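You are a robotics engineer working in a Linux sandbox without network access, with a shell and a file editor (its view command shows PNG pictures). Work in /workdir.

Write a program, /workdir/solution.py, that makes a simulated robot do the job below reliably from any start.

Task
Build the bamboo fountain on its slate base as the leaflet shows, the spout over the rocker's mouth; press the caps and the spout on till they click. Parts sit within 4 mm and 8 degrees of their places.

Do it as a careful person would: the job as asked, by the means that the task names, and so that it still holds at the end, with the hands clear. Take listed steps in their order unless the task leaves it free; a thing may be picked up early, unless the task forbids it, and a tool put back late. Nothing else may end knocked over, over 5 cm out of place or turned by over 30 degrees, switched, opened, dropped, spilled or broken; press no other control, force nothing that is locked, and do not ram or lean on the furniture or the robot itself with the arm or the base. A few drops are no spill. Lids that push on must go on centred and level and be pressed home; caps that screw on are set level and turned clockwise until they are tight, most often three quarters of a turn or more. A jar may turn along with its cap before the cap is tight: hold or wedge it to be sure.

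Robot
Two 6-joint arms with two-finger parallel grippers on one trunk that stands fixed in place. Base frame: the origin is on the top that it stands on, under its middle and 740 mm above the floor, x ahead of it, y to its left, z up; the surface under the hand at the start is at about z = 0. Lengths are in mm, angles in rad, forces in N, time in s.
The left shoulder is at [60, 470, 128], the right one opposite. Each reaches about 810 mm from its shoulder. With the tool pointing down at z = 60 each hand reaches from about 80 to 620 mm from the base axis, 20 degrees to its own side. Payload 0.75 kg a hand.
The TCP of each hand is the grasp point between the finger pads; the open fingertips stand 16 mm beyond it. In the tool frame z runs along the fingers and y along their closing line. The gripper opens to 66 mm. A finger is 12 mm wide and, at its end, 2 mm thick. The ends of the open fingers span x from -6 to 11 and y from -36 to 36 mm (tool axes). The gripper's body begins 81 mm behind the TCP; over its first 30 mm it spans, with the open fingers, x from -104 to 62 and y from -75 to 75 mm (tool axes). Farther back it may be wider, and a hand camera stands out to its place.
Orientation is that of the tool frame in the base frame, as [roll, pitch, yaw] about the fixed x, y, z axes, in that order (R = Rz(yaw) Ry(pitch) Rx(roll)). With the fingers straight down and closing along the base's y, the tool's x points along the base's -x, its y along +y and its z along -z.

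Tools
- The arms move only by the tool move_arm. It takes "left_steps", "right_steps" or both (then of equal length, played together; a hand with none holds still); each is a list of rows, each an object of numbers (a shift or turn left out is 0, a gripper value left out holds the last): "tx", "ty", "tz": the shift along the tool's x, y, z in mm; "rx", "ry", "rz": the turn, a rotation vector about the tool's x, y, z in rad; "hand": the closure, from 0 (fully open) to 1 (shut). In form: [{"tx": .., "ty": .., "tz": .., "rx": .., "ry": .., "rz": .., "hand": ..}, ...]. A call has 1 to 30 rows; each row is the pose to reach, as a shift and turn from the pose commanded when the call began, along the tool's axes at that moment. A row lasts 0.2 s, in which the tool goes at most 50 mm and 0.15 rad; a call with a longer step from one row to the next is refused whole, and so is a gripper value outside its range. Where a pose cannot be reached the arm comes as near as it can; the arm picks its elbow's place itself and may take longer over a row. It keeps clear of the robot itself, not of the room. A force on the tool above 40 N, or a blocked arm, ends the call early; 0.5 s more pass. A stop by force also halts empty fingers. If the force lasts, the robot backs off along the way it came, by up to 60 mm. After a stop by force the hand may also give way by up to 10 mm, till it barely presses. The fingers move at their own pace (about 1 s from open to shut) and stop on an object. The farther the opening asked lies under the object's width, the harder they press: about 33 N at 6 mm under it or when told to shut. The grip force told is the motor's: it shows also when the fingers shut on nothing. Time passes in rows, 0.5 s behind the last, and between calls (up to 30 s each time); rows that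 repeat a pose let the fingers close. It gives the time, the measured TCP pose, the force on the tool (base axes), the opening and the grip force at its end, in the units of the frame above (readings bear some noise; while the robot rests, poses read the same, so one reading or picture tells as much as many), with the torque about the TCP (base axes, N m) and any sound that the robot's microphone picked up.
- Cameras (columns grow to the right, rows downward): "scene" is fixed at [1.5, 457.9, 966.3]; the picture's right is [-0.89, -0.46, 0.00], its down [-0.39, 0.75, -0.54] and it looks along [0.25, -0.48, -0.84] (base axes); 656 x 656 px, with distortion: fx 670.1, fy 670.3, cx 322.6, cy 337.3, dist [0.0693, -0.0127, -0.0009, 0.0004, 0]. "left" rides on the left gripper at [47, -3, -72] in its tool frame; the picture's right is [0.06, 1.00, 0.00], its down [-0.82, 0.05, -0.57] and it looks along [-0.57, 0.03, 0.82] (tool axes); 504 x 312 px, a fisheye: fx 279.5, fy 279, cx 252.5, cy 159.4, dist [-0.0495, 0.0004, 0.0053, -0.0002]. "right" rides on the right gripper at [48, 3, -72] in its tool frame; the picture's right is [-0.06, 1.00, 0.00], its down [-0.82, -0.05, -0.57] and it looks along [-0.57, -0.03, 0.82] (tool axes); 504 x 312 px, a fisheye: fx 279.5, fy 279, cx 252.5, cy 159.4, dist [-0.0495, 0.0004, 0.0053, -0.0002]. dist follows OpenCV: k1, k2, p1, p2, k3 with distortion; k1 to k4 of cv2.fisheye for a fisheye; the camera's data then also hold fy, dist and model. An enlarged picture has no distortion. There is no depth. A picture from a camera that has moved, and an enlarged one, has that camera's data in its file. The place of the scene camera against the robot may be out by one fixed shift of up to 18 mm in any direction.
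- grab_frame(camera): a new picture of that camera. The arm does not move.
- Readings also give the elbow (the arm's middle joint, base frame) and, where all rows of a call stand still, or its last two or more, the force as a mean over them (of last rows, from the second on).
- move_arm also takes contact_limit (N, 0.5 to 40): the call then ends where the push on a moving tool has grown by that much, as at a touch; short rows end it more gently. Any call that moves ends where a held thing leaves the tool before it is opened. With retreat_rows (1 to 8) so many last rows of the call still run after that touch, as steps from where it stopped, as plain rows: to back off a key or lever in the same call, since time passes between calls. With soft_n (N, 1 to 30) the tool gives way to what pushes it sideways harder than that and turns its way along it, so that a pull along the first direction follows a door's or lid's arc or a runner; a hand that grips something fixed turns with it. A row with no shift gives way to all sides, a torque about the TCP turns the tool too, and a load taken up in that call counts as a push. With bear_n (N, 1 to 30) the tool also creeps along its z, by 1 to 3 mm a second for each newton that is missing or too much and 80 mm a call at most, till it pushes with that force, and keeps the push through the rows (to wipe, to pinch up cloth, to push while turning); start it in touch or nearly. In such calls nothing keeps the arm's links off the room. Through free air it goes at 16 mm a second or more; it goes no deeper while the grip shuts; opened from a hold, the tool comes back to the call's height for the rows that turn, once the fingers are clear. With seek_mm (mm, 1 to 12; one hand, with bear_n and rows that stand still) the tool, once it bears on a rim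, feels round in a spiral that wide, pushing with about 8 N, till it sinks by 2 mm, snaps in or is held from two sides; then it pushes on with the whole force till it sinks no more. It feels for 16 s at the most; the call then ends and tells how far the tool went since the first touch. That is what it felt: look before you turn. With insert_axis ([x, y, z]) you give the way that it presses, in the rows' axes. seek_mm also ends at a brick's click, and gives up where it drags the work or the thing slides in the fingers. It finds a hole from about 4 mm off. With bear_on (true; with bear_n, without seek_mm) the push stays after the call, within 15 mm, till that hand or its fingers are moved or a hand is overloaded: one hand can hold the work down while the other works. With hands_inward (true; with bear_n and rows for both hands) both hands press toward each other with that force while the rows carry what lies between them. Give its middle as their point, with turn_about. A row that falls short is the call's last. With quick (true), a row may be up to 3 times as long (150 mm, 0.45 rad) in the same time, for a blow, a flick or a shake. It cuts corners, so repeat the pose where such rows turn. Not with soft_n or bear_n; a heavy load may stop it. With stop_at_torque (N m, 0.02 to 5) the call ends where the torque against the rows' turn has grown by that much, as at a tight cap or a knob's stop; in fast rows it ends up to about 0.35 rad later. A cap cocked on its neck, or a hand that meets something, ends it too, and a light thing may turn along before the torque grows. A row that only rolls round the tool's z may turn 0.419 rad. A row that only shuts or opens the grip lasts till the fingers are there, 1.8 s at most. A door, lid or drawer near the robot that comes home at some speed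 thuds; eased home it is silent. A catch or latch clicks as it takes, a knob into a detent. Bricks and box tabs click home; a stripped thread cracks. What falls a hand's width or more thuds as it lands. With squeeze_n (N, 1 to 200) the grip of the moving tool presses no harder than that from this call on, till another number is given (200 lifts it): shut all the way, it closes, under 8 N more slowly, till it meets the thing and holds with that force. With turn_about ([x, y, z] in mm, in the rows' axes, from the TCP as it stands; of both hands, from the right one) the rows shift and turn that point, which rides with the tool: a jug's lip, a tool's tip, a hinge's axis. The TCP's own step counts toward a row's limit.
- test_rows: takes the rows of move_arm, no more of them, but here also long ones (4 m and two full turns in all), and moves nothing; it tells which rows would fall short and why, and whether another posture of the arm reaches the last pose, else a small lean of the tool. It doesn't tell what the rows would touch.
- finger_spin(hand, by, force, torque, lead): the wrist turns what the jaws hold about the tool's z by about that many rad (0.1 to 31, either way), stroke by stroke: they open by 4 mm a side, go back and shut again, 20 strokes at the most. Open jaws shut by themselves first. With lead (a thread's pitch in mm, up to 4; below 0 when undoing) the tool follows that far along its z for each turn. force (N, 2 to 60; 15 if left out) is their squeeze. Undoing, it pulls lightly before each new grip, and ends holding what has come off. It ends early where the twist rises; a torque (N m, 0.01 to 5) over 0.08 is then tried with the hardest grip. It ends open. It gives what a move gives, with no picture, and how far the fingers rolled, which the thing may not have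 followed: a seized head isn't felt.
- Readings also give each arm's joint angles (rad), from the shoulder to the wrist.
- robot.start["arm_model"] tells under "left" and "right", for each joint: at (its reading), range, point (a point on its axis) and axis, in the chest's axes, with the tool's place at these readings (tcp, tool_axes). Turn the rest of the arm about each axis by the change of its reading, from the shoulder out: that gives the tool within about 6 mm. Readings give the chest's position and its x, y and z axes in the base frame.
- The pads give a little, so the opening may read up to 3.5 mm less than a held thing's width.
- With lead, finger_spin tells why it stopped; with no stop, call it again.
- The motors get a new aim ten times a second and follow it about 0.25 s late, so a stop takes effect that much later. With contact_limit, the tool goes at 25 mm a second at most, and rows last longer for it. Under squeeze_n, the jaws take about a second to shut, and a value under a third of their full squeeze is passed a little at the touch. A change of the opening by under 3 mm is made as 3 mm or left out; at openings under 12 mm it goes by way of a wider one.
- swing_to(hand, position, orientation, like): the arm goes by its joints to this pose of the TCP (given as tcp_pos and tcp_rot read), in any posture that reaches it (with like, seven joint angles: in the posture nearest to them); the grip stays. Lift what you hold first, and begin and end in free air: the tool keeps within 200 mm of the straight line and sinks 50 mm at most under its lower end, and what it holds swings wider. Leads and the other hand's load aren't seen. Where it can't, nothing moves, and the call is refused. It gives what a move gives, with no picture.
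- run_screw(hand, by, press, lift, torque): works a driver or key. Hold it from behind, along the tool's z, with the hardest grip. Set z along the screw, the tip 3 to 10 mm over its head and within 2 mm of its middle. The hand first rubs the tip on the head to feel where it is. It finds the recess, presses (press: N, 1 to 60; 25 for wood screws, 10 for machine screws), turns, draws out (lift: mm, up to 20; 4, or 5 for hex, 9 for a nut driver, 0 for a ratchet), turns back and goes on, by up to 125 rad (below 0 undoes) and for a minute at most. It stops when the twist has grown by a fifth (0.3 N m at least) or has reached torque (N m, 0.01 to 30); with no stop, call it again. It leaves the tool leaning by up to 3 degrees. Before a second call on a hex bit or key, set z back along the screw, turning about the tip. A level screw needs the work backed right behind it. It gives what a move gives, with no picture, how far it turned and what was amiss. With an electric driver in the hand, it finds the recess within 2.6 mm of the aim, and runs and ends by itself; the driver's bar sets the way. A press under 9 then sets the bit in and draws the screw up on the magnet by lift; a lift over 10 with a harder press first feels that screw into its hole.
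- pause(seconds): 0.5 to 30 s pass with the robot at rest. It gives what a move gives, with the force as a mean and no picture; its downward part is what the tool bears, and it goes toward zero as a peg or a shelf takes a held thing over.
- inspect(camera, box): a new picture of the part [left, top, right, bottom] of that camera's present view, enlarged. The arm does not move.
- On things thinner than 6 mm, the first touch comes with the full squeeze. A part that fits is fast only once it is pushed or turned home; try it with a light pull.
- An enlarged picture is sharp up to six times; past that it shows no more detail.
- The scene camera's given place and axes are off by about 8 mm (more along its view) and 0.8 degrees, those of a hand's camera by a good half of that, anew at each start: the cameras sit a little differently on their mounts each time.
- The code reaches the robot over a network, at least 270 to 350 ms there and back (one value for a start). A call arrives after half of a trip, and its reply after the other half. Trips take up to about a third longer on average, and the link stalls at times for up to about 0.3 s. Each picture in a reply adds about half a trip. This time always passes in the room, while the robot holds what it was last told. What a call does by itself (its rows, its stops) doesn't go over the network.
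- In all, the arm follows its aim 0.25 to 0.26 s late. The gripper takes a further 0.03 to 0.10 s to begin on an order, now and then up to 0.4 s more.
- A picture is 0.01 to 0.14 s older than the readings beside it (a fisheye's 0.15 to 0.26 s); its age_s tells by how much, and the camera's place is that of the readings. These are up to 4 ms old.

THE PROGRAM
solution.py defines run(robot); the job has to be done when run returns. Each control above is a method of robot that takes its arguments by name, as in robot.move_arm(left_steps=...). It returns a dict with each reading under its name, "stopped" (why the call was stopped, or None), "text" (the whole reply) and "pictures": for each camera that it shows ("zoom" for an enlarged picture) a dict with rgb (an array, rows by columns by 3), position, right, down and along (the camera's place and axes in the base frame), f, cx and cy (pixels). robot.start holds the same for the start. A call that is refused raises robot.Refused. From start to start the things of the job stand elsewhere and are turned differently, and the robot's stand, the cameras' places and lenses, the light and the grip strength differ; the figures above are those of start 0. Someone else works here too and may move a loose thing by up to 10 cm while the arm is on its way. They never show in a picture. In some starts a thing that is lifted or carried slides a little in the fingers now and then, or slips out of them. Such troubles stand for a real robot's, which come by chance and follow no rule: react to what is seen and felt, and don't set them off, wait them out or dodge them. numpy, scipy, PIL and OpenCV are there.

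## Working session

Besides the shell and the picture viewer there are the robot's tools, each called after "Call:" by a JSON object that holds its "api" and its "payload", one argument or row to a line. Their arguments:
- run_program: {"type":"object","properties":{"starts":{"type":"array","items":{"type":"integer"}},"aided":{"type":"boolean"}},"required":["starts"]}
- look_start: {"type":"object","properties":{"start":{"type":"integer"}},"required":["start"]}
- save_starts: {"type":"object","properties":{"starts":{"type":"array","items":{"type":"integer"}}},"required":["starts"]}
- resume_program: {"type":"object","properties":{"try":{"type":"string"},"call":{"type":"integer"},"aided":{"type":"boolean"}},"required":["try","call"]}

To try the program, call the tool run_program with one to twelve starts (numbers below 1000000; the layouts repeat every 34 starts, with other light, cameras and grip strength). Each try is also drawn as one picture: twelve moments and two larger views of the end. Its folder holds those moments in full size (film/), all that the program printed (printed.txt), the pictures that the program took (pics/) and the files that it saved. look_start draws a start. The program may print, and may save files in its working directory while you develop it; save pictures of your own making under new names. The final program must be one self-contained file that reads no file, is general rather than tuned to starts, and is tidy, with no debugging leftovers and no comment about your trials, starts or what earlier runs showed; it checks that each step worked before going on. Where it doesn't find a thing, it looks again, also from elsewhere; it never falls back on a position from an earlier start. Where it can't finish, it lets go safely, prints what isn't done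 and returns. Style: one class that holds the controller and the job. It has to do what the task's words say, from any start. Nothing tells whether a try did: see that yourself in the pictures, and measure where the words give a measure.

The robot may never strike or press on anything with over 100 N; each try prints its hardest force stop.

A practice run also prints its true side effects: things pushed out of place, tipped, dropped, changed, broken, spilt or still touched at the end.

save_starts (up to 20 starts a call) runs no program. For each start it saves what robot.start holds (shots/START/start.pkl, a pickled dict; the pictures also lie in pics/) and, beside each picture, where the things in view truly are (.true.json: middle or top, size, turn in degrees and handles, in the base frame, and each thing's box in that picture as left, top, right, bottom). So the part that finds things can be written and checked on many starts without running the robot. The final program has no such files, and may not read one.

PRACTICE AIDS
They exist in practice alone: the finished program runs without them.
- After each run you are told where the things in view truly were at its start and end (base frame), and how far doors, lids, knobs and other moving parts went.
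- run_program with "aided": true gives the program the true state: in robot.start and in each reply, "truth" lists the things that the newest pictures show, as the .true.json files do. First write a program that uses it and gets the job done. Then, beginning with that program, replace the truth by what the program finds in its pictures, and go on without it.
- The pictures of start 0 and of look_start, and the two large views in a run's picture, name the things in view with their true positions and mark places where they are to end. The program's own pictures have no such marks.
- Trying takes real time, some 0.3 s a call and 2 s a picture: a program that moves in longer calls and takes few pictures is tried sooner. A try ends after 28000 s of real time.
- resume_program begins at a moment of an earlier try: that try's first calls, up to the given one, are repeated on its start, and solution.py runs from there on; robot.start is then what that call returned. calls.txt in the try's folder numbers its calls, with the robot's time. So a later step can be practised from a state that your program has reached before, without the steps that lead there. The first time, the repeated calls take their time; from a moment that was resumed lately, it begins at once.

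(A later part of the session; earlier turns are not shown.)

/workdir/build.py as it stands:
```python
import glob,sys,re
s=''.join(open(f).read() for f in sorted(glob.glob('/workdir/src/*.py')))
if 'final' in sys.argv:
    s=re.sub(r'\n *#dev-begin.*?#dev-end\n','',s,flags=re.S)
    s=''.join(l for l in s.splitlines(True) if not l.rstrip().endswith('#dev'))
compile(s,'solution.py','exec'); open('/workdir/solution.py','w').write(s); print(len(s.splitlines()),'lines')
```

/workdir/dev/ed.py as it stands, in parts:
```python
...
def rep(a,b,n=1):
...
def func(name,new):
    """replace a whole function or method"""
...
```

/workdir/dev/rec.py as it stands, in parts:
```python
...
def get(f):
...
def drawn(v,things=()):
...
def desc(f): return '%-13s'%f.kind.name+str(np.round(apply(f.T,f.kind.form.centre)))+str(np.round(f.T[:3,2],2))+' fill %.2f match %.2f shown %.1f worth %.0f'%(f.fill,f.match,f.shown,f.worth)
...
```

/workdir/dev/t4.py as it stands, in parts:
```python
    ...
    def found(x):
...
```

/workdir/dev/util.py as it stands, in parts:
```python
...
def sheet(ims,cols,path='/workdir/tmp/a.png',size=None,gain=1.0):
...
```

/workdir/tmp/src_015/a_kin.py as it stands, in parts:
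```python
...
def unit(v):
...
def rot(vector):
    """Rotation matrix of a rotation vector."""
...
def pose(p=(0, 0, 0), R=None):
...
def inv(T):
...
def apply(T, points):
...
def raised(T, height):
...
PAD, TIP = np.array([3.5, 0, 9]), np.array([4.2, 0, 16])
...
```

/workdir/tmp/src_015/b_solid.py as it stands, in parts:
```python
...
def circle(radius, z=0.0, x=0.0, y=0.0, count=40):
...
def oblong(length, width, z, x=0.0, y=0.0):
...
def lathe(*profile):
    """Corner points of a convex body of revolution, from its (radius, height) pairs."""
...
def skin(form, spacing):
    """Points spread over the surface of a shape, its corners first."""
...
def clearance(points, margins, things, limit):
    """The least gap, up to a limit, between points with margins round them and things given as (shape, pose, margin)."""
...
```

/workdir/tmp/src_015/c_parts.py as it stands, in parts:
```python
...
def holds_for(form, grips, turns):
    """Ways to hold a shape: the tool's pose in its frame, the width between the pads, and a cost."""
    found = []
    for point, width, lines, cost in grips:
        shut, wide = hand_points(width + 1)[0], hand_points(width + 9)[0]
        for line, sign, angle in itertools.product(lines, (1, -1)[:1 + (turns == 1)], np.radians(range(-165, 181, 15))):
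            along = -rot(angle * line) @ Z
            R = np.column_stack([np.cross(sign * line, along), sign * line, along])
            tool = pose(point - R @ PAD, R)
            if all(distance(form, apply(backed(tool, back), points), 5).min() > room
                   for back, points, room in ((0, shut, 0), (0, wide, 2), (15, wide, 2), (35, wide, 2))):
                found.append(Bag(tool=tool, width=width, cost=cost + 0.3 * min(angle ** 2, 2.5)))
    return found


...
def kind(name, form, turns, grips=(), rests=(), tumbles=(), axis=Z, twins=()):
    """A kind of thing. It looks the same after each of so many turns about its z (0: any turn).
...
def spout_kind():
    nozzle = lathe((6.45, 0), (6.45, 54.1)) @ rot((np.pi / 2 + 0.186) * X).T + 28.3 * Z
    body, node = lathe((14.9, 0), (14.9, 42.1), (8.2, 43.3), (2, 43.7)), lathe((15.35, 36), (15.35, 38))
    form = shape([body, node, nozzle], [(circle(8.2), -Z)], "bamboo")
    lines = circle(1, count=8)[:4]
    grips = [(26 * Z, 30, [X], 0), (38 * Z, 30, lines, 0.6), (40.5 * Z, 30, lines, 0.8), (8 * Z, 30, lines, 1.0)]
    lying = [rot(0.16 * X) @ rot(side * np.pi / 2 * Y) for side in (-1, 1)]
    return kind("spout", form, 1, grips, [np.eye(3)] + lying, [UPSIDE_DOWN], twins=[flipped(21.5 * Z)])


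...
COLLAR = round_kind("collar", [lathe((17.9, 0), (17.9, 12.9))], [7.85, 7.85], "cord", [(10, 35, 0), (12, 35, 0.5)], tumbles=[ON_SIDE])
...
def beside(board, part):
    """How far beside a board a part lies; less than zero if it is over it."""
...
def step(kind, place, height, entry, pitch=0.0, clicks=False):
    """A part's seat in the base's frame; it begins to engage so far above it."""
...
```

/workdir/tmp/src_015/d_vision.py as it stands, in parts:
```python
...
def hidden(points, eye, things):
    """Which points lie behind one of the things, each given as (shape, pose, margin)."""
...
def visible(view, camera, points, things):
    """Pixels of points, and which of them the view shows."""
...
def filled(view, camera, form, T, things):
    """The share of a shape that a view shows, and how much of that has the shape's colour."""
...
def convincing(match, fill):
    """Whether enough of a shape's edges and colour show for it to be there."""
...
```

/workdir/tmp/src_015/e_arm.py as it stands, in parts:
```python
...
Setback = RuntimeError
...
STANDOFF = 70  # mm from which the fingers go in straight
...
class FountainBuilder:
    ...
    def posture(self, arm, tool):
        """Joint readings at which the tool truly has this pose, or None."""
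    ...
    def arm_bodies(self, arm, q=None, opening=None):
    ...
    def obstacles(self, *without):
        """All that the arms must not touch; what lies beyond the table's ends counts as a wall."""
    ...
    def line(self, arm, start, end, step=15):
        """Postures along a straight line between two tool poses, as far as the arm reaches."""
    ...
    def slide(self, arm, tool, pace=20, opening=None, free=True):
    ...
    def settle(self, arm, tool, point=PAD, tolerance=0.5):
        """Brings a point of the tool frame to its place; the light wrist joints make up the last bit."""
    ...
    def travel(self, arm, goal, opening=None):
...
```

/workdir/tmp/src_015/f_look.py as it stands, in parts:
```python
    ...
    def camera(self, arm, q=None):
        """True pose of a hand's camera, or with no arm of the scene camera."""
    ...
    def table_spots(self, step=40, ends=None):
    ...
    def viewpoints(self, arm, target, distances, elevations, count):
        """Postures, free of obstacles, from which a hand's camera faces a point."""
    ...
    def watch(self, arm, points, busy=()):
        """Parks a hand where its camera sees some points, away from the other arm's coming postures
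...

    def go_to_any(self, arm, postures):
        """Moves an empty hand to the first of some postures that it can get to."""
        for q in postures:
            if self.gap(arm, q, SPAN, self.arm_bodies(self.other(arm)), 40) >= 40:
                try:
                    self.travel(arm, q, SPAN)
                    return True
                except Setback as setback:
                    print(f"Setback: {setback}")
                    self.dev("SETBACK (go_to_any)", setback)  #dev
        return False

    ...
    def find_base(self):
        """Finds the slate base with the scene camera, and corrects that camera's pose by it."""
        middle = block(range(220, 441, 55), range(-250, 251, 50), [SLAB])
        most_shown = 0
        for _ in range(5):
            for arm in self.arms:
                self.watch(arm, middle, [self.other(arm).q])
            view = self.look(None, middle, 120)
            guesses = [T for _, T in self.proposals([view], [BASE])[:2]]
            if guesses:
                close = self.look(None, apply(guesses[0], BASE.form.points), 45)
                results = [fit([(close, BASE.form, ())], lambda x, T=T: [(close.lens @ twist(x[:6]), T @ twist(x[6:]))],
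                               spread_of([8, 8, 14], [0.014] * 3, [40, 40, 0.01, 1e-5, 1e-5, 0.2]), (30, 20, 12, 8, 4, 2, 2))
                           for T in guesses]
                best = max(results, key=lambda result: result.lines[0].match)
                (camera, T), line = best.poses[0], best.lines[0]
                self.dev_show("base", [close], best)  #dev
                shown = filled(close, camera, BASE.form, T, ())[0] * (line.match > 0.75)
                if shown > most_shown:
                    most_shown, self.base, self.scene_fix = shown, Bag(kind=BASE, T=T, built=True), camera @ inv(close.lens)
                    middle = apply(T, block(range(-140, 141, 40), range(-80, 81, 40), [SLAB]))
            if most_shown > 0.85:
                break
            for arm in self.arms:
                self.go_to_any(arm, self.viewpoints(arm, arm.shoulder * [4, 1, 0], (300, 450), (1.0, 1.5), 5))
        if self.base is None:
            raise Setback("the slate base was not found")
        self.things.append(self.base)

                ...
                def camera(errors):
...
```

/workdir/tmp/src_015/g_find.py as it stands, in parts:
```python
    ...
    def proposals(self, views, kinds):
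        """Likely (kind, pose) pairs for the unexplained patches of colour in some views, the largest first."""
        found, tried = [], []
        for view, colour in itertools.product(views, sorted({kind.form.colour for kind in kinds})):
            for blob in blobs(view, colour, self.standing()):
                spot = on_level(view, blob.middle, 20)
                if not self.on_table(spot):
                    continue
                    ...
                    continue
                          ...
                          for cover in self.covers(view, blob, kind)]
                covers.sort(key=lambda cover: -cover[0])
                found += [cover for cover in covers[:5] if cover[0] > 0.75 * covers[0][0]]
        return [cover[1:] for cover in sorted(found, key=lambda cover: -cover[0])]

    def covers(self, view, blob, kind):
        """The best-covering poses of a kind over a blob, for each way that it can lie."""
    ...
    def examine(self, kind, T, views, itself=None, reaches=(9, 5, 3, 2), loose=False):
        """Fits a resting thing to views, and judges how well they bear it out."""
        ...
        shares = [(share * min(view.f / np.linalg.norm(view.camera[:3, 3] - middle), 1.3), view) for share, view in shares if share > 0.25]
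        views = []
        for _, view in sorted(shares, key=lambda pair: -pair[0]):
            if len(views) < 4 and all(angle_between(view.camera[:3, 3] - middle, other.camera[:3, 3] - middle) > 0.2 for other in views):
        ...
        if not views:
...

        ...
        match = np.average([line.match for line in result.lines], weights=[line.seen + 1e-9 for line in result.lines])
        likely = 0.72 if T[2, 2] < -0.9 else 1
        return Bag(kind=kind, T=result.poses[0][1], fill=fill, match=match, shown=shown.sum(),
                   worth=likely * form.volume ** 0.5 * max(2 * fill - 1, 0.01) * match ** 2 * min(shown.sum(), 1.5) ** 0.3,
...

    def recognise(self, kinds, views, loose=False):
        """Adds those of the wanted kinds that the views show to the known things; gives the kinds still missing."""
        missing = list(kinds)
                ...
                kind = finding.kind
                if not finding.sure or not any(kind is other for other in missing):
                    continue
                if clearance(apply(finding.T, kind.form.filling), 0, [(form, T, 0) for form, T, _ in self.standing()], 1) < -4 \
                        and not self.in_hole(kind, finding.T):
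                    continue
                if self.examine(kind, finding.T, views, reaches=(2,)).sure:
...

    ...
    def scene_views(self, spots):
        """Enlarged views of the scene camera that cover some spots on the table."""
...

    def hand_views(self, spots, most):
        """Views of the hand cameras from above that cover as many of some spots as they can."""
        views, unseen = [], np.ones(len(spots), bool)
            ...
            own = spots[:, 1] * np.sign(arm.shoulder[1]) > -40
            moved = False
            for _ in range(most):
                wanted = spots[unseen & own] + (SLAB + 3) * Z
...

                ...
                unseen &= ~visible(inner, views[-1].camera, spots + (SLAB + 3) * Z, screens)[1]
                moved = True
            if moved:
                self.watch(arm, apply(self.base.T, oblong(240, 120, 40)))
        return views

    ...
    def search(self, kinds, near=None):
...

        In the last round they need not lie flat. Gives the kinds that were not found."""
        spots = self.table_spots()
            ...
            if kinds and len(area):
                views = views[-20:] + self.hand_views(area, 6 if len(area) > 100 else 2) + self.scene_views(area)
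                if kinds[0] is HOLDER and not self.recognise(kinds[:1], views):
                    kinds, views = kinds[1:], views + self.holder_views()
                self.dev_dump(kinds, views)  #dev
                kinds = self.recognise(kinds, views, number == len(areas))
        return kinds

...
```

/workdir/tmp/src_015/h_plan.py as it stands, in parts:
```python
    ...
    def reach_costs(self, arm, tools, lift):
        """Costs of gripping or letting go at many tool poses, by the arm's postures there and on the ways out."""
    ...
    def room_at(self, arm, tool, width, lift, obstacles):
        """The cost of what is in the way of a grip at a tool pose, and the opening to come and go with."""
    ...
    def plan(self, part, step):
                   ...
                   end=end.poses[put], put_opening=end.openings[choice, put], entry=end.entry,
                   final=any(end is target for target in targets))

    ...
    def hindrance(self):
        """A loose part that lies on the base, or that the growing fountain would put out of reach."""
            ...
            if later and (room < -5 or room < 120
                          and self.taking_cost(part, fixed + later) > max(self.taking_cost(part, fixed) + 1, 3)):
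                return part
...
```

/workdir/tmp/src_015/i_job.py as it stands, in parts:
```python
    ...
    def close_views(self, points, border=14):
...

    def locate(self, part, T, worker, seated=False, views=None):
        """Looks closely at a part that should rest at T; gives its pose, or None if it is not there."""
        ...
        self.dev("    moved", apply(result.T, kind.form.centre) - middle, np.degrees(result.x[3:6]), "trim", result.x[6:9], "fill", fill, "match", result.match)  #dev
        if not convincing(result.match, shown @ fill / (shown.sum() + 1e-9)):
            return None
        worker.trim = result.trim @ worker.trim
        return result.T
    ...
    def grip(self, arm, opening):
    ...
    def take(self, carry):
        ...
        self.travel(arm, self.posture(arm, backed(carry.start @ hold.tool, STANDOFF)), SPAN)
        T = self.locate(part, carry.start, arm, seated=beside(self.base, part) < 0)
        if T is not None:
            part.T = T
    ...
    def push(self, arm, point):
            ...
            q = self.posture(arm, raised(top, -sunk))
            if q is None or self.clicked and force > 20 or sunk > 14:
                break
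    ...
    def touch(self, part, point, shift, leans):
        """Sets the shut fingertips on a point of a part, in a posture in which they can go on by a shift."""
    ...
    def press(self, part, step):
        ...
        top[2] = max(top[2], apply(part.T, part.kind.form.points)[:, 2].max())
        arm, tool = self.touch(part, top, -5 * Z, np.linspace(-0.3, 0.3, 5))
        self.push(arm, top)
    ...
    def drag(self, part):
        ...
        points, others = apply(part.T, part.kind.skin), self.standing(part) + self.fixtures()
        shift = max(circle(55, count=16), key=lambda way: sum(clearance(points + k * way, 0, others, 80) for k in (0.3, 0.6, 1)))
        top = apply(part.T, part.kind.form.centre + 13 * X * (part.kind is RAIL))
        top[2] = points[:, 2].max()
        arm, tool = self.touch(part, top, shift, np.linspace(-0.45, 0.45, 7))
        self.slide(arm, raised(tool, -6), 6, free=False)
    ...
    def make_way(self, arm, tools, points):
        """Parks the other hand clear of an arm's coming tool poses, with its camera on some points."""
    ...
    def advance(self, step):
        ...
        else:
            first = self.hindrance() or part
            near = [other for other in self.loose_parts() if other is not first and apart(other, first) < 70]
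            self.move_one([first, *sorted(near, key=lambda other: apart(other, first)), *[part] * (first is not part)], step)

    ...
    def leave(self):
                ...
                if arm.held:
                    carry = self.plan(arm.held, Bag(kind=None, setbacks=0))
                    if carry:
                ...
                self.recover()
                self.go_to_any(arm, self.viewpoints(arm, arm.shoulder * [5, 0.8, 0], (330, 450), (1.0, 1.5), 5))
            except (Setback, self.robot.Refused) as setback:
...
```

View /workdir/tmp/a.png

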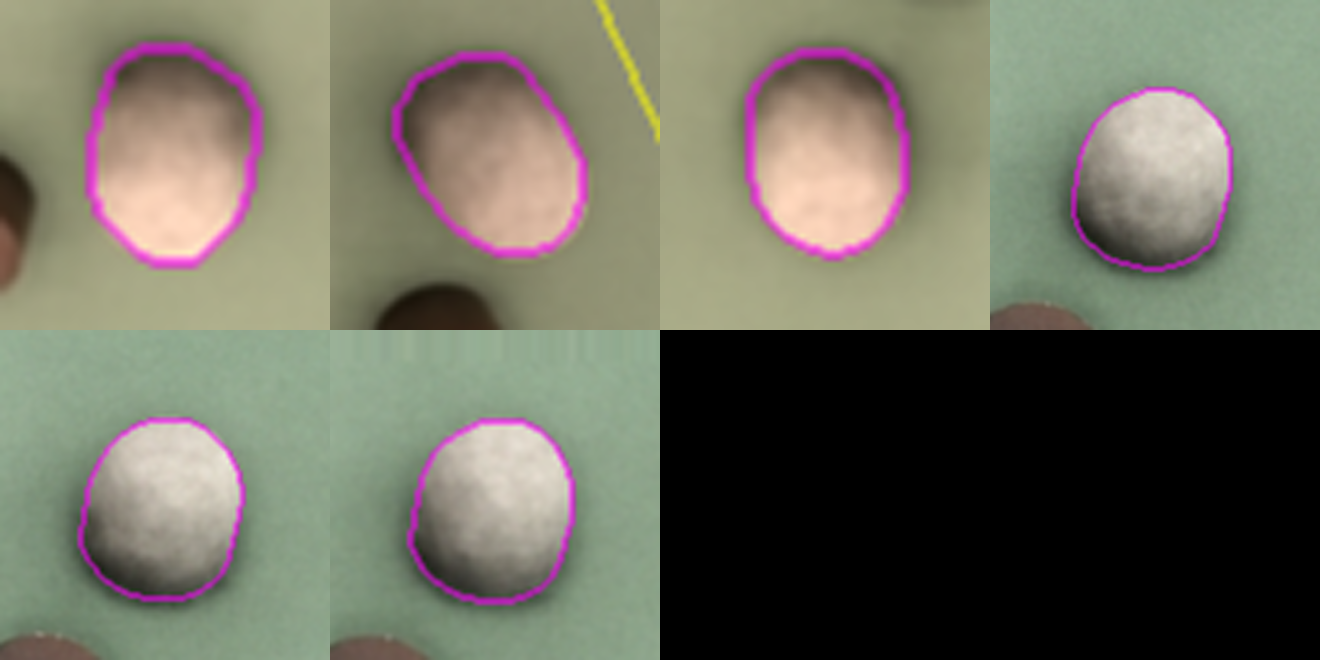

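```bash
cd /workdir/dev && cat ed.py && grep -n -B22 -A8 "NOTE amiss" ../runs/015_start53/log.txt | grep -A1 -E "locate post|amiss" | cut -c1-200; cat > e5.py <<'E'
from ed import *
rep('''            along = -rot(angle * line) @ Z
''','''            along = -rot(angle * line) @ unit(Z - line[2] * line)
''')
rep('''    nozzle = lathe((6.45, 0), (6.45, 54.1)) @ rot((np.pi / 2 + 0.186) * X).T + 28.3 * Z
''','''    root = pose(28.3 * Z, rot((np.pi / 2 + 0.186) * X))
    nozzle = apply(root, lathe((6.45, 0), (6.45, 54.1)))
''')
rep('''(40.5 * Z, 30, lines, 0.8), (8 * Z, 30, lines, 1.0)]''','''(40.5 * Z, 30, lines, 0.8), (8 * Z, 30, lines, 1.0),
             (4 * Z, 30, [Y], 1.4), (apply(root, 30 * Z), 13, [root[:3, 1]], 1.8)]''')
rep('''                covers.sort(key=lambda cover: -cover[0])
                found += [cover for cover in covers[:5] if cover[0] > 0.75 * covers[0][0]]
''','''                covers.sort(key=lambda cover: -cover[0])
                sorts = [(kind.name, round(T[2, 2])) for _, kind, T in covers]
                found += [cover for index, cover in enumerate(covers)
                          if cover[0] > 0.75 * covers[0][0] and sorts[:index].count(sorts[index]) < 2][:8]
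''')
rep('''        likely = 0.72 if T[2, 2] < -0.9 else 1
''','''        likely = 0.72 if T[2, 2] < (-0.9 if kind.turns else 0.9) else 1
''')
rep('''    def recognise(self, kinds, views, loose=False):
        """Adds those of the wanted kinds that the views show to the known things; gives the kinds still missing."""''',
'''    def recognise(self, kinds, views, loose=False, wary=False):
        """Adds those of the wanted kinds that the views show to the known things; gives the kinds still missing."""''')
rep('''                if not finding.sure or not any(kind is other for other in missing):
                    continue
''','''                if not finding.sure or not any(kind is other for other in missing):
                    continue
                if wary and finding.match < 0.85 and finding.shown < 1.3:
                    continue
''')
rep('''        In the last round they need not lie flat. Gives the kinds that were not found."""''',
'''        In the first round they must show well; in the last they need not lie flat. Gives the kinds that were not found."""''')
rep('''        views = []
        for number, area in enumerate(areas, 1):''','''        views = [] if near is None else self.close_views(near[None], 110)
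        for number, area in enumerate(areas, 1):''')
rep('''number == len(areas))''','''number == len(areas), number == 1)''')
rep('''    def locate(self, part, T, worker, seated=False, views=None):''','''    def locate(self, part, T, worker, seated=False, views=None, wary=False):''')
rep('''        if not convincing(result.match, shown @ fill / (shown.sum() + 1e-9)):
            return None
        worker''','''        if not convincing(result.match - 0.15 * wary, shown @ fill / (shown.sum() + 1e-9)):
            return None
        worker''')
rep('''seated=beside(self.base, part) < 0)
        if T is not None:''','''beside(self.base, part) < 0, wary=carry.wary)
        if T is not None:''')
rep('''final=any(end is target for target in targets))''','''final=any(end is target for target in targets), wary=step.tries < 3)''')
rep('''self.clicked and force > 20 or''','''self.clicked and force > 28 or''')
rep('''fixed + later) > max(''','''fixed + later) >= max(''')
rep('''            first = self.hindrance() or part
''','''            first = step.setbacks < 2 and step.tries < 12 and self.hindrance() or part
''')
rep(''', *[part] * (first is not part)], step)''','''], step)''')
func('touch','''    def touch(self, part, point, shifts, leans):
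        """Sets the shut fingertips on a point of a part, in a posture in which they can go on by one of some shifts."""
        tools = np.array([pose(point, rot(k * np.pi / 8 * Z) @ rot((np.pi + lean) * Y)) @ pose(-TIP) for k in range(16) for lean in leans])
        choices = [(cost + 8 * (1 + tool[2, 2]) + np.linalg.norm(self.tool(arm)[:3, 3] - point) / 1500
                    + self.random.uniform(0, 0.2), arm, tool)
                   for arm in self.arms for cost, tool in zip(self.reach_costs(arm, tools, 30), tools) if np.isfinite(cost)]
        for shift, (_, arm, tool) in itertools.product(shifts, sorted(choices, key=lambda choice: choice[0])):
            if all(self.room_at(arm, way, 0, 30, self.obstacles(part))[0] < 1 for way in (tool, pose(shift) @ tool)):
                break
        else:
            raise Setback(f"no hand can get at the {part.kind.name}")
        self.make_way(arm, [raised(tool, STANDOFF), tool, pose(shift) @ tool], apply(part.T, part.kind.skin[::6]))
        self.travel(arm, self.posture(arm, raised(tool, 35)), 0)
        self.grip(arm, 0)
        self.locate(part, part.T, arm, seated=True)
        self.slide(arm, raised(tool, 8))
        self.settle(arm, raised(tool, 6), TIP, 1.5)
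        self.slide(arm, raised(tool, -3), 2, free=False)
        return arm, tool, shift
''')
rep('''        arm, tool = self.touch(part, top, -5 * Z, np''','''        arm, tool, _ = self.touch(part, top, [-5 * Z], np''')
rep('''        shift = max(circle(55, count=16), key=lambda way: sum(clearance(points + k * way, 0, others, 80) for k in (0.3, 0.6, 1)))
''','''        shifts = sorted(circle(55, count=16), key=lambda way: -sum(clearance(points + k * way, 0, others, 80) for k in (0.3, 0.6, 1)))
''')
rep('''        arm, tool = self.touch(part, top, shift, np''','''        arm, tool, shift = self.touch(part, top, shifts[:5], np''')
E
python e5.py && OMP_NUM_THREADS=1 python feas.py 10 spout && OMP_NUM_THREADS=1 python t14.py | grep cost; cat t4.py
```

```text
import glob
def rep(a,b,n=1):
    hits=[f for f in sorted(glob.glob('/workdir/src/*.py')) if a in open(f).read()]
    assert len(hits)==1,(hits,a)
    s=open(hits[0]).read(); assert n==0 or s.count(a)==n,(s.count(a),a); open(hits[0],'w').write(s.replace(a,b))
def func(name,new):
    """replace a whole function or method"""
    import re
    for f in sorted(glob.glob('/workdir/src/*.py')):
        L=open(f).read().split('\n')
        for i,l in enumerate(L):
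            m=re.match(r'( *)def %s\('%name,l)
            if m and len(m[1])==len(new.lstrip('\n'))-len(new.lstrip()) or m and not new:
                j=i+1
                while j<len(L) and (not L[j].strip() or L[j].startswith(m[1]+' ')): j+=1
                while not L[j-1].strip(): j-=1
                if not new:
                    while not L[i-1].strip(): i-=1
                open(f,'w').write('\n'.join(L[:i]+(new.strip('\n').split('\n') if new else [])+L[j:])); return
    raise KeyError(name)
425-[1404.8 c 117]   v129 locate post 0.91/50 0.96/66 0.81/157 0.93/496 strain 2.04
426-[1404.8 c 117]     moved [ 0.458 -0.386  0.159] [  0.065   0.111 -15.862] trim [ 0.701  0.233 -0.396] fill [0.908 0.83  0.899] match 0.85
427-[1404.8 c 117]   v130 locate post 0.97/184 0.97/207 0.95/128 0.93/498 strain 1.61
428-[1404.8 c 117]     moved [ 0.393 -0.424  0.179] [ 0.047 -0.007  1.064] trim [ 0.475  0.205 -0.501] fill [0.945 0.932 0.749] match 0.96
--
437:[1404.8 c 121] NOTE amiss post
438-[1404.8 c 121]   v135 locate post 0.97/49 0.97/68 0.94/159 0.98/237 strain 1.79
439-[1404.8 c 121]     moved [ 0.41  -0.352  0.162] [-0.085 -0.025  0.22 ] trim [ 0.669 -0.06  -0.278] fill [0.93  0.842 0.888] match 0.94
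7 spout [302. 117.  12.] base [350. -20.] leaf [586. -50.] axis [-0.85  0.52  0.  ]
spout 250 1 [1.  1.2 1.3]
cost 1.3076632573962852 2.926430459702245 60.07314169512185
cost 3.14275682854225 3.1431860994476617 60.07314169512185
from rec import *
np.set_printoptions(precision=2,suppress=True,linewidth=200)
for f in sorted(glob.glob('/workdir/runs/'+sys.argv[1])):
    b,kinds,views=get(f); L=[]
    b.dev=lambda *a:L.append(a)
    def found(x):
        odd=x.kind is not POST and abs(x.T[2,2]-1)>0.1 or x.match<0.85 or len(L[-1][2]) and L[-1][2].max()>L[-1][1]-0.04 and x.kind is not POST or x.kind is POST and x.match>L[-1][1]
        if odd: print('  ',desc(x),'first %.2f'%L[-1][1],L[-1][2])
    b.dev_found=found
    print(f[14:]); t=time.time()
    print('   missing',[k.name for k in b.recognise(kinds,views)],round(time.time()-t),flush=True)
```

```bash
cd /workdir/dev && python - <<'E'
from ed import *
rep('Bag(kind=None, setbacks=0)','Bag(kind=None, tries=0, setbacks=0)')
rep('fixed) + 1, 3))','fixed) + 1, 2.5))')
E
sed -i 's/b.recognise(kinds,views)\]/b.recognise(kinds,views,wary=True)]/' t4.py; OMP_NUM_THREADS=1 timeout 570 python t4.py '015*/search*.pkl'
```

```text
015_start10/search025.pkl
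   spout        [514.  86.  12.][ 0.66 -0.75  0.02] fill 0.98 match 0.79 shown 2.0 worth 120 first 0.79 [0.71]
   cap          [ 133. -146.   11.][-0.01  0.    1.  ] fill 0.79 match 0.82 shown 1.7 worth 60 first 0.82 [0.61]
   missing [] 24
015_start10/search071.pkl
   stone        [ 341. -172.   20.][-0.02 -0.01  1.  ] fill 0.98 match 0.84 shown 2.7 worth 148 first 0.84 [0.73]
   missing [] 1
015_start11/search025.pkl
   rocker       [ 471. -349.   14.][-0.01 -0.    1.  ] fill 0.96 match 0.79 shown 2.6 worth 211 first 0.79 [0.75 0.49 0.46]
   stone        [182.  61.  19.][-0.01  0.    1.  ] fill 0.99 match 0.78 shown 2.0 worth 129 first 0.78 [0.61]
   spout        [544. 420.  12.][ 0.11 -0.99  0.01] fill 0.97 match 0.83 shown 3.6 worth 128 first 0.83 [0.64]
   cap          [ 292. -337.   11.][0. 0. 1.] fill 0.89 match 0.81 shown 2.0 worth 79 first 0.81 [0.63]
   collar       [ 301. -186.    6.][0.01 0.01 1.  ] fill 0.89 match 0.79 shown 2.6 worth 58 first 0.79 []
   longest cane [245. 461.  66.][-0. -0.  1.] fill 0.86 match 0.83 shown 3.4 worth 55 first 0.83 [0.66]
   medium cane  [236. 417.  48.][-0. -0.  1.] fill 0.87 match 0.75 shown 3.3 worth 39 first 0.75 [0.7]
   short cane   [428. 272.  33.][0.   0.01 1.  ] fill 0.90 match 0.77 shown 3.0 worth 39 first 0.77 [0.75]
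   missing [] 24
015_start13/search025.pkl
   rocker       [ 491. -228.   16.][0. 0. 1.] fill 0.98 match 0.95 shown 1.7 worth 317 first 0.95 [0.93 0.62 0.58]
   spout        [519. 372.  12.][ 1.    0.06 -0.  ] fill 0.96 match 0.88 shown 4.0 worth 141 first 0.88 [0.69]
   post         [532. 103.  13.][ 0.34 -0.94  0.  ] fill 0.95 match 0.87 shown 3.0 worth 164 first 0.80 [0.61 0.61 0.59 0.62 0.79 0.87 0.87]
   medium cane  [280. 462.  47.][ 0. -0.  1.] fill 0.85 match 0.83 shown 3.3 worth 45 first 0.83 [0.75]
   long cane    [277. 416.  56.][ 0. -0.  1.] fill 0.74 match 0.84 shown 3.5 worth 35 first 0.84 [0.72]
   missing ['stone'] 29
015_start13/search064.pkl
   stone        [ 511. -369.   20.][0.   0.03 1.  ] fill 0.98 match 0.78 shown 2.4 worth 128 first 0.78 [0.79]
   missing [] 1
015_start14/search025.pkl
   rocker       [ 427. -224.   15.][0. 0. 1.] fill 0.99 match 0.92 shown 0.6 worth 228 first 0.92 [0.93 0.51 0.51]
   stone        [ 279. -327.   19.][ 0.   -0.01  1.  ] fill 1.00 match 0.94 shown 2.0 worth 193 first 0.94 [0.95]
   bowl         [ 285. -163.   15.][ 0.   -0.01  1.  ] fill 0.94 match 0.95 shown 1.0 worth 174 first 0.95 [0.92]
   spout        [456.  90.  12.][-0.93  0.36  0.01] fill 0.95 match 0.87 shown 2.5 worth 135 first 0.87 [0.68]
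   missing ['cap'] 27
015_start14/search026.pkl
   missing ['rocker'] 1
015_start14/search027.pkl
   missing ['rocker'] 2
015_start14/search056.pkl
   missing [] 0
015_start14/search063.pkl
   missing [] 0
015_start14/search093.pkl
   rocker       [ 427. -226.   15.][0.02 0.   1.  ] fill 0.96 match 0.89 shown 1.0 worth 235 first 0.89 [0.87 0.5  0.52]
   missing [] 1
015_start16/search025.pkl
   rocker       [ 394. -221.   14.][ 0.   -0.01  1.  ] fill 0.96 match 0.83 shown 3.0 worth 228 first 0.83 [0.83 0.56 0.48]
   spout        [462. 113.  12.][0.7  0.71 0.  ] fill 0.95 match 0.91 shown 2.7 worth 149 first 0.91 [0.7]
   stone        [ 285. -207.   20.][ 0.   -0.01  1.  ] fill 0.97 match 0.81 shown 1.8 worth 132 first 0.81 [0.66]
   post         [109.  83.  14.][-0.97 -0.23 -0.  ] fill 0.94 match 0.95 shown 2.2 worth 196 first 0.76 [0.89 0.95 0.95 0.88 0.75 0.69 0.73]
   cap          [144. -74.  11.][ 0.01 -0.    1.  ] fill 0.92 match 0.75 shown 3.0 worth 74 first 0.75 [0.63]
   cap          [ 158. -341.   11.][ 0.02 -0.01  1.  ] fill 0.82 match 0.76 shown 2.0 worth 56 first 0.76 [0.68]
   medium cane  [250. 330.  47.][ 0. -0.  1.] fill 0.85 match 0.84 shown 3.3 worth 47 first 0.84 [0.72]
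   missing [] 31
015_start16/search059.pkl
   missing [] 0
015_start17/search025.pkl
   rocker       [ 433. -457.   15.][-0. -0.  1.] fill 0.96 match 0.92 shown 3.6 worth 284 first 0.92 [0.9  0.58 0.55]
   spout        [ 475. -125.   13.][-0.28 -0.96  0.01] fill 0.96 match 0.86 shown 2.0 worth 133 first 0.86 [0.69]
   stone        [ 183. -235.   20.][-0.01  0.01  1.  ] fill 0.97 match 0.72 shown 2.0 worth 104 first 0.72 [0.59]
   medium cane  [175. 259.  48.][-0.01 -0.    1.  ] fill 0.89 match 0.83 shown 3.3 worth 51 first 0.83 [0.75]
   missing ['short cane'] 31
015_start17/search026.pkl
   missing [] 2
015_start17/search032.pkl
   medium cane  [176. 259.  48.][-0.01  0.    1.  ] fill 0.89 match 0.78 shown 2.5 worth 44 first 0.78 [0.68]
   missing [] 4
015_start17/search088.pkl
   stone        [ 340. -135.   41.][ 0. -0.  1.] fill 0.99 match 0.85 shown 3.0 worth 152 first 0.85 [0.76]
   missing [] 1
015_start18/search025.pkl
   post         [280. 450.  14.][ 0.99 -0.14  0.  ] fill 0.96 match 0.84 shown 3.3 worth 158 first 0.84 [0.6  0.64 0.58 0.59 0.83 0.84 0.83]
   spout        [507. 354.  12.][ 1.   -0.09  0.01] fill 0.96 match 0.87 shown 3.0 worth 141 first 0.87 [0.73]
   stone        [ 324. -280.   19.][-0.01  0.    1.  ] fill 0.99 match 0.72 shown 2.7 worth 109 first 0.72 [0.69]
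   cap          [ 205. -163.   10.][ 0.01 -0.01  1.  ] fill 0.84 match 0.84 shown 2.5 worth 75 first 0.84 [0.71]
   collar       [185.  57.   6.][0.01 0.01 1.  ] fill 0.78 match 0.80 shown 2.0 worth 42 first 0.80 []
   short cane   [152.  -9.  33.][0.   0.01 1.  ] fill 0.87 match 0.79 shown 2.0 worth 38 first 0.79 [0.72]
   missing [] 27
015_start18/search068.pkl
   missing [] 0
015_start39/search025.pkl
   rocker       [ 509. -198.   15.][ 0.01 -0.    1.  ] fill 0.98 match 0.91 shown 1.9 worth 292 first 0.91 [0.87 0.55 0.51]
   bowl         [ 380. -138.   14.][-0.01 -0.01  1.  ] fill 0.92 match 0.91 shown 2.0 worth 174 first 0.91 [0.94]
   spout        [505. 284.  11.][-0.98  0.18 -0.  ] fill 0.98 match 0.88 shown 4.0 worth 147 first 0.88 [0.6]
   stone        [  79. -292.   19.][-0.01 -0.02  1.  ] fill 0.97 match 0.84 shown 2.0 worth 146 first 0.84 [0.83]
   cap          [ 408. -397.   11.][ 0.01 -0.    1.  ] fill 0.76 match 0.83 shown 1.8 worth 56 first 0.83 [0.73]
   rail         [143. 353.   5.][-0.  0.  1.] fill 0.66 match 0.84 shown 3.0 worth 42 first 0.84 []
   short cane   [266. 155.  33.][-0.  0.  1.] fill 0.84 match 0.81 shown 3.0 worth 37 first 0.81 [0.67]
   missing ['cap'] 27
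015_start53/search025.pkl
   spout        [378. 324.  12.][-0.01  1.   -0.  ] fill 0.97 match 0.96 shown 3.7 worth 171 first 0.96 [0.62]
   bowl         [ 252. -283.   15.][-0.   -0.01  1.  ] fill 0.83 match 0.97 shown 2.0 worth 154 first 0.97 [0.94]
   stone        [360. -90.  20.][-0.02 -0.    1.  ] fill 0.98 match 0.78 shown 2.9 worth 124 first 0.78 [0.74]
   short cane   [489. 301.  33.][-0.01 -0.    1.  ] fill 0.92 match 0.77 shown 2.0 worth 42 first 0.77 [0.76]
   long cane    [220. 359.  57.][-0. -0.  1.] fill 0.77 match 0.84 shown 3.4 worth 39 first 0.84 [0.68]
   medium cane  [219. 408.  48.][ 0.   -0.03  1.  ] fill 0.88 match 0.69 shown 3.3 worth 34 first 0.69 [0.71]
   missing [] 24
015_start53/search074.pkl
   bowl         [ 253. -284.   15.][-0.01 -0.    1.  ] fill 0.89 match 0.95 shown 3.0 worth 176 first 0.95 [0.91]
   missing [] 1
015_start7/search025.pkl
   spout        [402. 477.  11.][ 0.67  0.74 -0.  ] fill 0.96 match 0.83 shown 2.9 worth 126 first 0.83 [0.73]
   stone        [ 311. -403.   19.][-0.  0.  1.] fill 0.99 match 0.68 shown 2.0 worth 98 first 0.68 [0.71]
   cap          [ 173. -273.   12.][ 0.01 -0.01  1.  ] fill 0.89 match 0.71 shown 2.3 worth 59 first 0.71 [0.6]
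   cap          [ 370. -298.   10.][0.01 0.   1.  ] fill 0.88 match 0.67 shown 2.0 worth 53 first 0.67 [0.58]
   medium cane  [288. 298.  48.][ 0.   -0.01  1.  ] fill 0.75 match 0.84 shown 3.3 worth 33 first 0.84 [0.76]
   rail         [149. 318.   6.][-0.01 -0.    1.  ] fill 0.61 match 0.83 shown 3.8 worth 28 first 0.83 []
   column       [ 406. -349.   50.][-0.    0.01  1.  ] fill 0.93 match 0.84 shown 2.0 worth 173 first 0.84 []
   missing ['collar'] 26
015_start7/search026.pkl
   missing ['collar'] 1
015_start7/search027.pkl
   collar       [ 295. -232.    7.][0.   0.02 1.  ] fill 0.89 match 0.79 shown 2.0 worth 58 first 0.79 []
   missing [] 1
```

```bash
cd /workdir/dev && cat > t16.py <<'E'
from rec import *
b,kinds,views=get('../runs/015_start7/search026.pkl')
T=pose([295,-232,0]); f=b.examine(COLLAR,T,views); print(desc(f))
for k,T in b.proposals(views,[COLLAR]): print(T[:3,3].round(),desc(b.examine(k,T,views)))
ims=[]
for v in views:
    p,s=visible(v,v.camera,apply(f.T,[COLLAR.form.centre]),[])
    if s[0]:
        print(v.arm and v.arm.side, filled(v,v.camera,COLLAR.form,f.T,[]), desc(b.examine(COLLAR,f.T,[v])))
        im=drawn(v,[f]); z=v.f/apply(inv(v.camera),f.T[:3,3])[2]; r=int(45*z); x,y=p[0].astype(int)
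        ims.append(cv2.resize(cv2.getRectSubPix(im,(2*r,2*r),(float(x),float(y))),(330,330),interpolation=cv2.INTER_CUBIC))
sheet(ims,5,size=250)
E
OMP_NUM_THREADS=1 python t16.py
```

```text
collar       [ 295. -233.    7.][-0.01  0.01  1.  ] fill 0.88 match 0.61 shown 3.0 worth 34
[ 303. -247.   18.] collar       [ 297. -240.   18.][-0.29  0.96 -0.01] fill 0.82 match 0.47 shown 3.0 worth 12
[ 303. -234.   18.] collar       [ 297. -240.   18.][ 0.29 -0.96  0.01] fill 0.84 match 0.47 shown 3.0 worth 13
[ 295. -233.   -0.] collar       [ 295. -233.    6.][-0.01  0.01  1.  ] fill 0.88 match 0.61 shown 3.0 worth 33
[ 298. -231.   -0.] collar       [ 295. -233.    6.][-0.01  0.01  1.  ] fill 0.88 match 0.62 shown 3.0 worth 34
[ 299. -243.   18.] collar       [ 297. -240.   18.][-0.3   0.95 -0.01] fill 0.82 match 0.46 shown 3.0 worth 12
[ 295. -231.   18.] collar       [ 297. -240.   18.][ 0.3  -0.95  0.01] fill 0.84 match 0.46 shown 3.0 worth 12
[ 295. -231.   -0.] collar       [ 294. -233.    6.][-0.01  0.01  1.  ] fill 0.88 match 0.62 shown 3.0 worth 34
[ 296. -233.    0.] collar       [ 295. -233.    6.][-0.01  0.01  1.  ] fill 0.88 match 0.62 shown 3.0 worth 34
[ 293. -242.   18.] collar       [ 297. -235.   17.][-0.07  1.   -0.04] fill 0.84 match 0.38 shown 3.0 worth 9
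[ 296. -230.   18.] collar       [ 297. -235.   17.][ 0.07 -1.    0.04] fill 0.87 match 0.39 shown 3.0 worth 9
[387. 119.  40.] collar       [387. 114.  40.][0.99 0.1  0.01] fill 0.43 match 0.25 shown 3.9 worth 0
[400. 119.  40.] collar       [387. 114.  40.][-1.   -0.09 -0.01] fill 0.44 match 0.25 shown 3.9 worth 0
[380. 107.  40.] collar       [385. 109.  37.][1.   0.01 0.01] fill 0.49 match 0.35 shown 3.5 worth 0
[393. 107.  40.] collar       [385. 109.  37.][-1.   -0.01 -0.01] fill 0.49 match 0.35 shown 3.6 worth 0
right (np.float64(1.0), np.float64(0.8426)) collar       [ 295. -232.    7.][-0.    0.01  1.  ] fill 0.85 match 0.38 shown 1.0 worth 11
right (np.float64(1.0), np.float64(0.9240999999999999)) collar       [ 296. -234.    7.][-0.01  0.02  1.  ] fill 0.91 match 0.78 shown 1.0 worth 52
right (np.float64(1.0), np.float64(0.858)) collar       [ 294. -233.    7.][-0.    0.02  1.  ] fill 0.88 match 0.73 shown 1.0 worth 42
```

View /workdir/tmp/a.png

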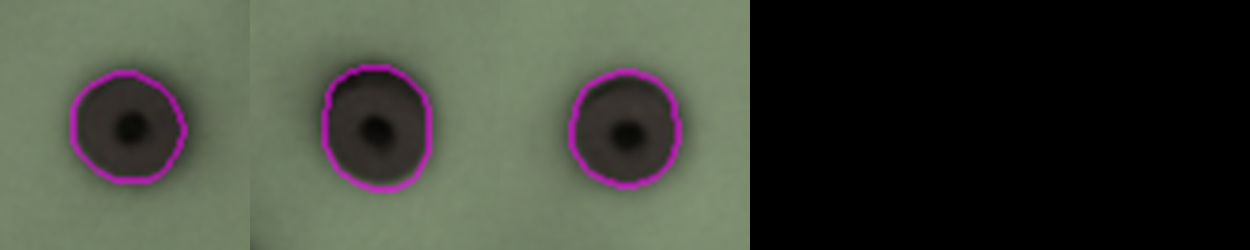

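```bash
cd /workdir/dev && cat > e6.py <<'E'
from ed import *
rep('''    def go_to_any(self, arm, postures):''','''    def uncover(self, arm, points):
        """Parks a hand on its own side, where it hides the fewest of some points from the scene camera."""
        arm.trim, eye = np.eye(4), self.camera(None)[:3, 3]
        choices = self.viewpoints(arm, arm.shoulder * [0, 0.95, 0] + 300 * X, (300, 450), (0.9, 1.5), 25)
        self.go_to_any(arm, sorted(choices, key=lambda q: hidden(points, eye, self.arm_bodies(arm, q)).sum())[:6])

    def go_to_any(self, arm, postures):''')
rep('''self.go_to_any(arm, self.viewpoints(arm, arm.shoulder * [4, 1, 0], (300, 450), (1.0, 1.5), 5))''','''self.uncover(arm, middle)''')
rep('''self.go_to_any(arm, self.viewpoints(arm, arm.shoulder * [5, 0.8, 0], (330, 450), (1.0, 1.5), 5))''','''self.uncover(arm, self.table_spots(ends=(-250, 250)))''')
rep('''    def hand_views(self, spots, most):
        """Views of the hand cameras from above that cover as many of some spots as they can."""''',
'''    def hand_views(self, spots, most, covered):
        """Views of the hand cameras from above that show as many of some spots as they can.

        The hands then park where the scene camera sees the spots that have been covered so far."""''')
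rep('''            moved = False
''','')
rep('''                moved = True
            if moved:
                self.watch(arm, apply(self.base.T, oblong(240, 120, 40)))
''','''            self.uncover(arm, covered)
''')
rep('''                views = views[-20:] + self.hand_views(area, 6 if len(area) > 100 else 2) + self.scene_views(area)
''','''                covered = area
                for view in views:
                    covered = covered if view.arm else covered[~visible(view, view.camera, covered, ())[1]]
                views = views[-20:] + self.hand_views(area, 6 if len(area) > 100 else 2, covered) + self.scene_views(area)
''')
E
python e6.py; (OMP_NUM_THREADS=1 timeout 570 python mock.py 12 28 2>&1 | cut -c1-330)
```

```text
12 ok 20s 6 (0.4, 'collar', 'lower/sink/follow') rail left final cost 4.1; spout left [188. 117.  0.] cost 4.46
13 ok 25s 0 (-0.5, 'rail', 'lower/sink/follow') post left [309. 635. 14.] cost 4.36; rocker right [158. 82. 15.] cost 2.71
14 ok 20s 0 (-3.6, 'rail', 'lower/sink/follow') spout left [528. 430. 15.] cost 9.41; spout left [134. 247.  0.] cost 4.47
15 ok 17s 2 (-3.6, 'rail', 'lower/sink/follow') spout left [554. 490.  0.] cost 4.72
16 ok 22s 2 (-3.6, 'rail', 'lower/sink/follow') spout left [502. 421. 15.] cost 9.58; spout left [407. 541.  0.] cost 4.46
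17 ok 21s 0 (-0.5, 'rail', 'lower/sink/follow') rail left [142. -9.  0.] cost 2.55; spout right [ 402. -260.  15.] cost 7.27
18 ok 16s 0 (-3.6, 'rail', 'lower/sink/follow') 
19 ok 26s 8 (-2.7, 'medium cane', 'take/withdraw/follow') rail left [323. 570.  0.] cost 6.19; spout left [449. 511.  0.] cost 4.59
20 ok 19s 2 (0.3, 'longest cane', 'let_go/withdraw/follow') short cane left [ 412. -160.  6.] cost 6.49
21 ok 21s 0 (-0.5, 'rail', 'lower/sink/follow') post left [107. 96. 14.] cost 4.6
22 ok 24s 0 (-4.1, 'spout', 'go_to_any/travel/follow') post left [165. 313. 14.] cost 4.44; spout left [179. 240.  0.] cost 4.57
23 ok 14s 0 (-3.6, 'rail', 'lower/sink/follow') 
24 ok 21s 0 (-3.6, 'rail', 'lower/sink/follow') post right [ 82. -126.  14.] cost 6.79
25 ok 20s 3 (0.3, 'collar', 'lower/sink/follow') post left [246. 603. 14.] cost 7.27
26 ok 21s 2 (-0.5, 'rail', 'lower/sink/follow') rail left [185. -8.  0.] cost 2.56
27 ok 31s 0 (-1.2, 'rail', 'lower/sink/follow') post left [444. 336. 14.] cost 1.1; rail left [152. 132.  0.] cost 2.7; post left [314. -25.  7.] cost 3.89; post left [146. 128. 14.] cost 4.9
```

```bash
cd /workdir && python build.py && cd dev && (OMP_NUM_THREADS=1 nohup nice -n 15 python mock.py 28 50 odd nobuild > ../tmp/odd.txt 2>&1 &) ; sleep 8; echo started
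```

```text
2178 lines
started
```

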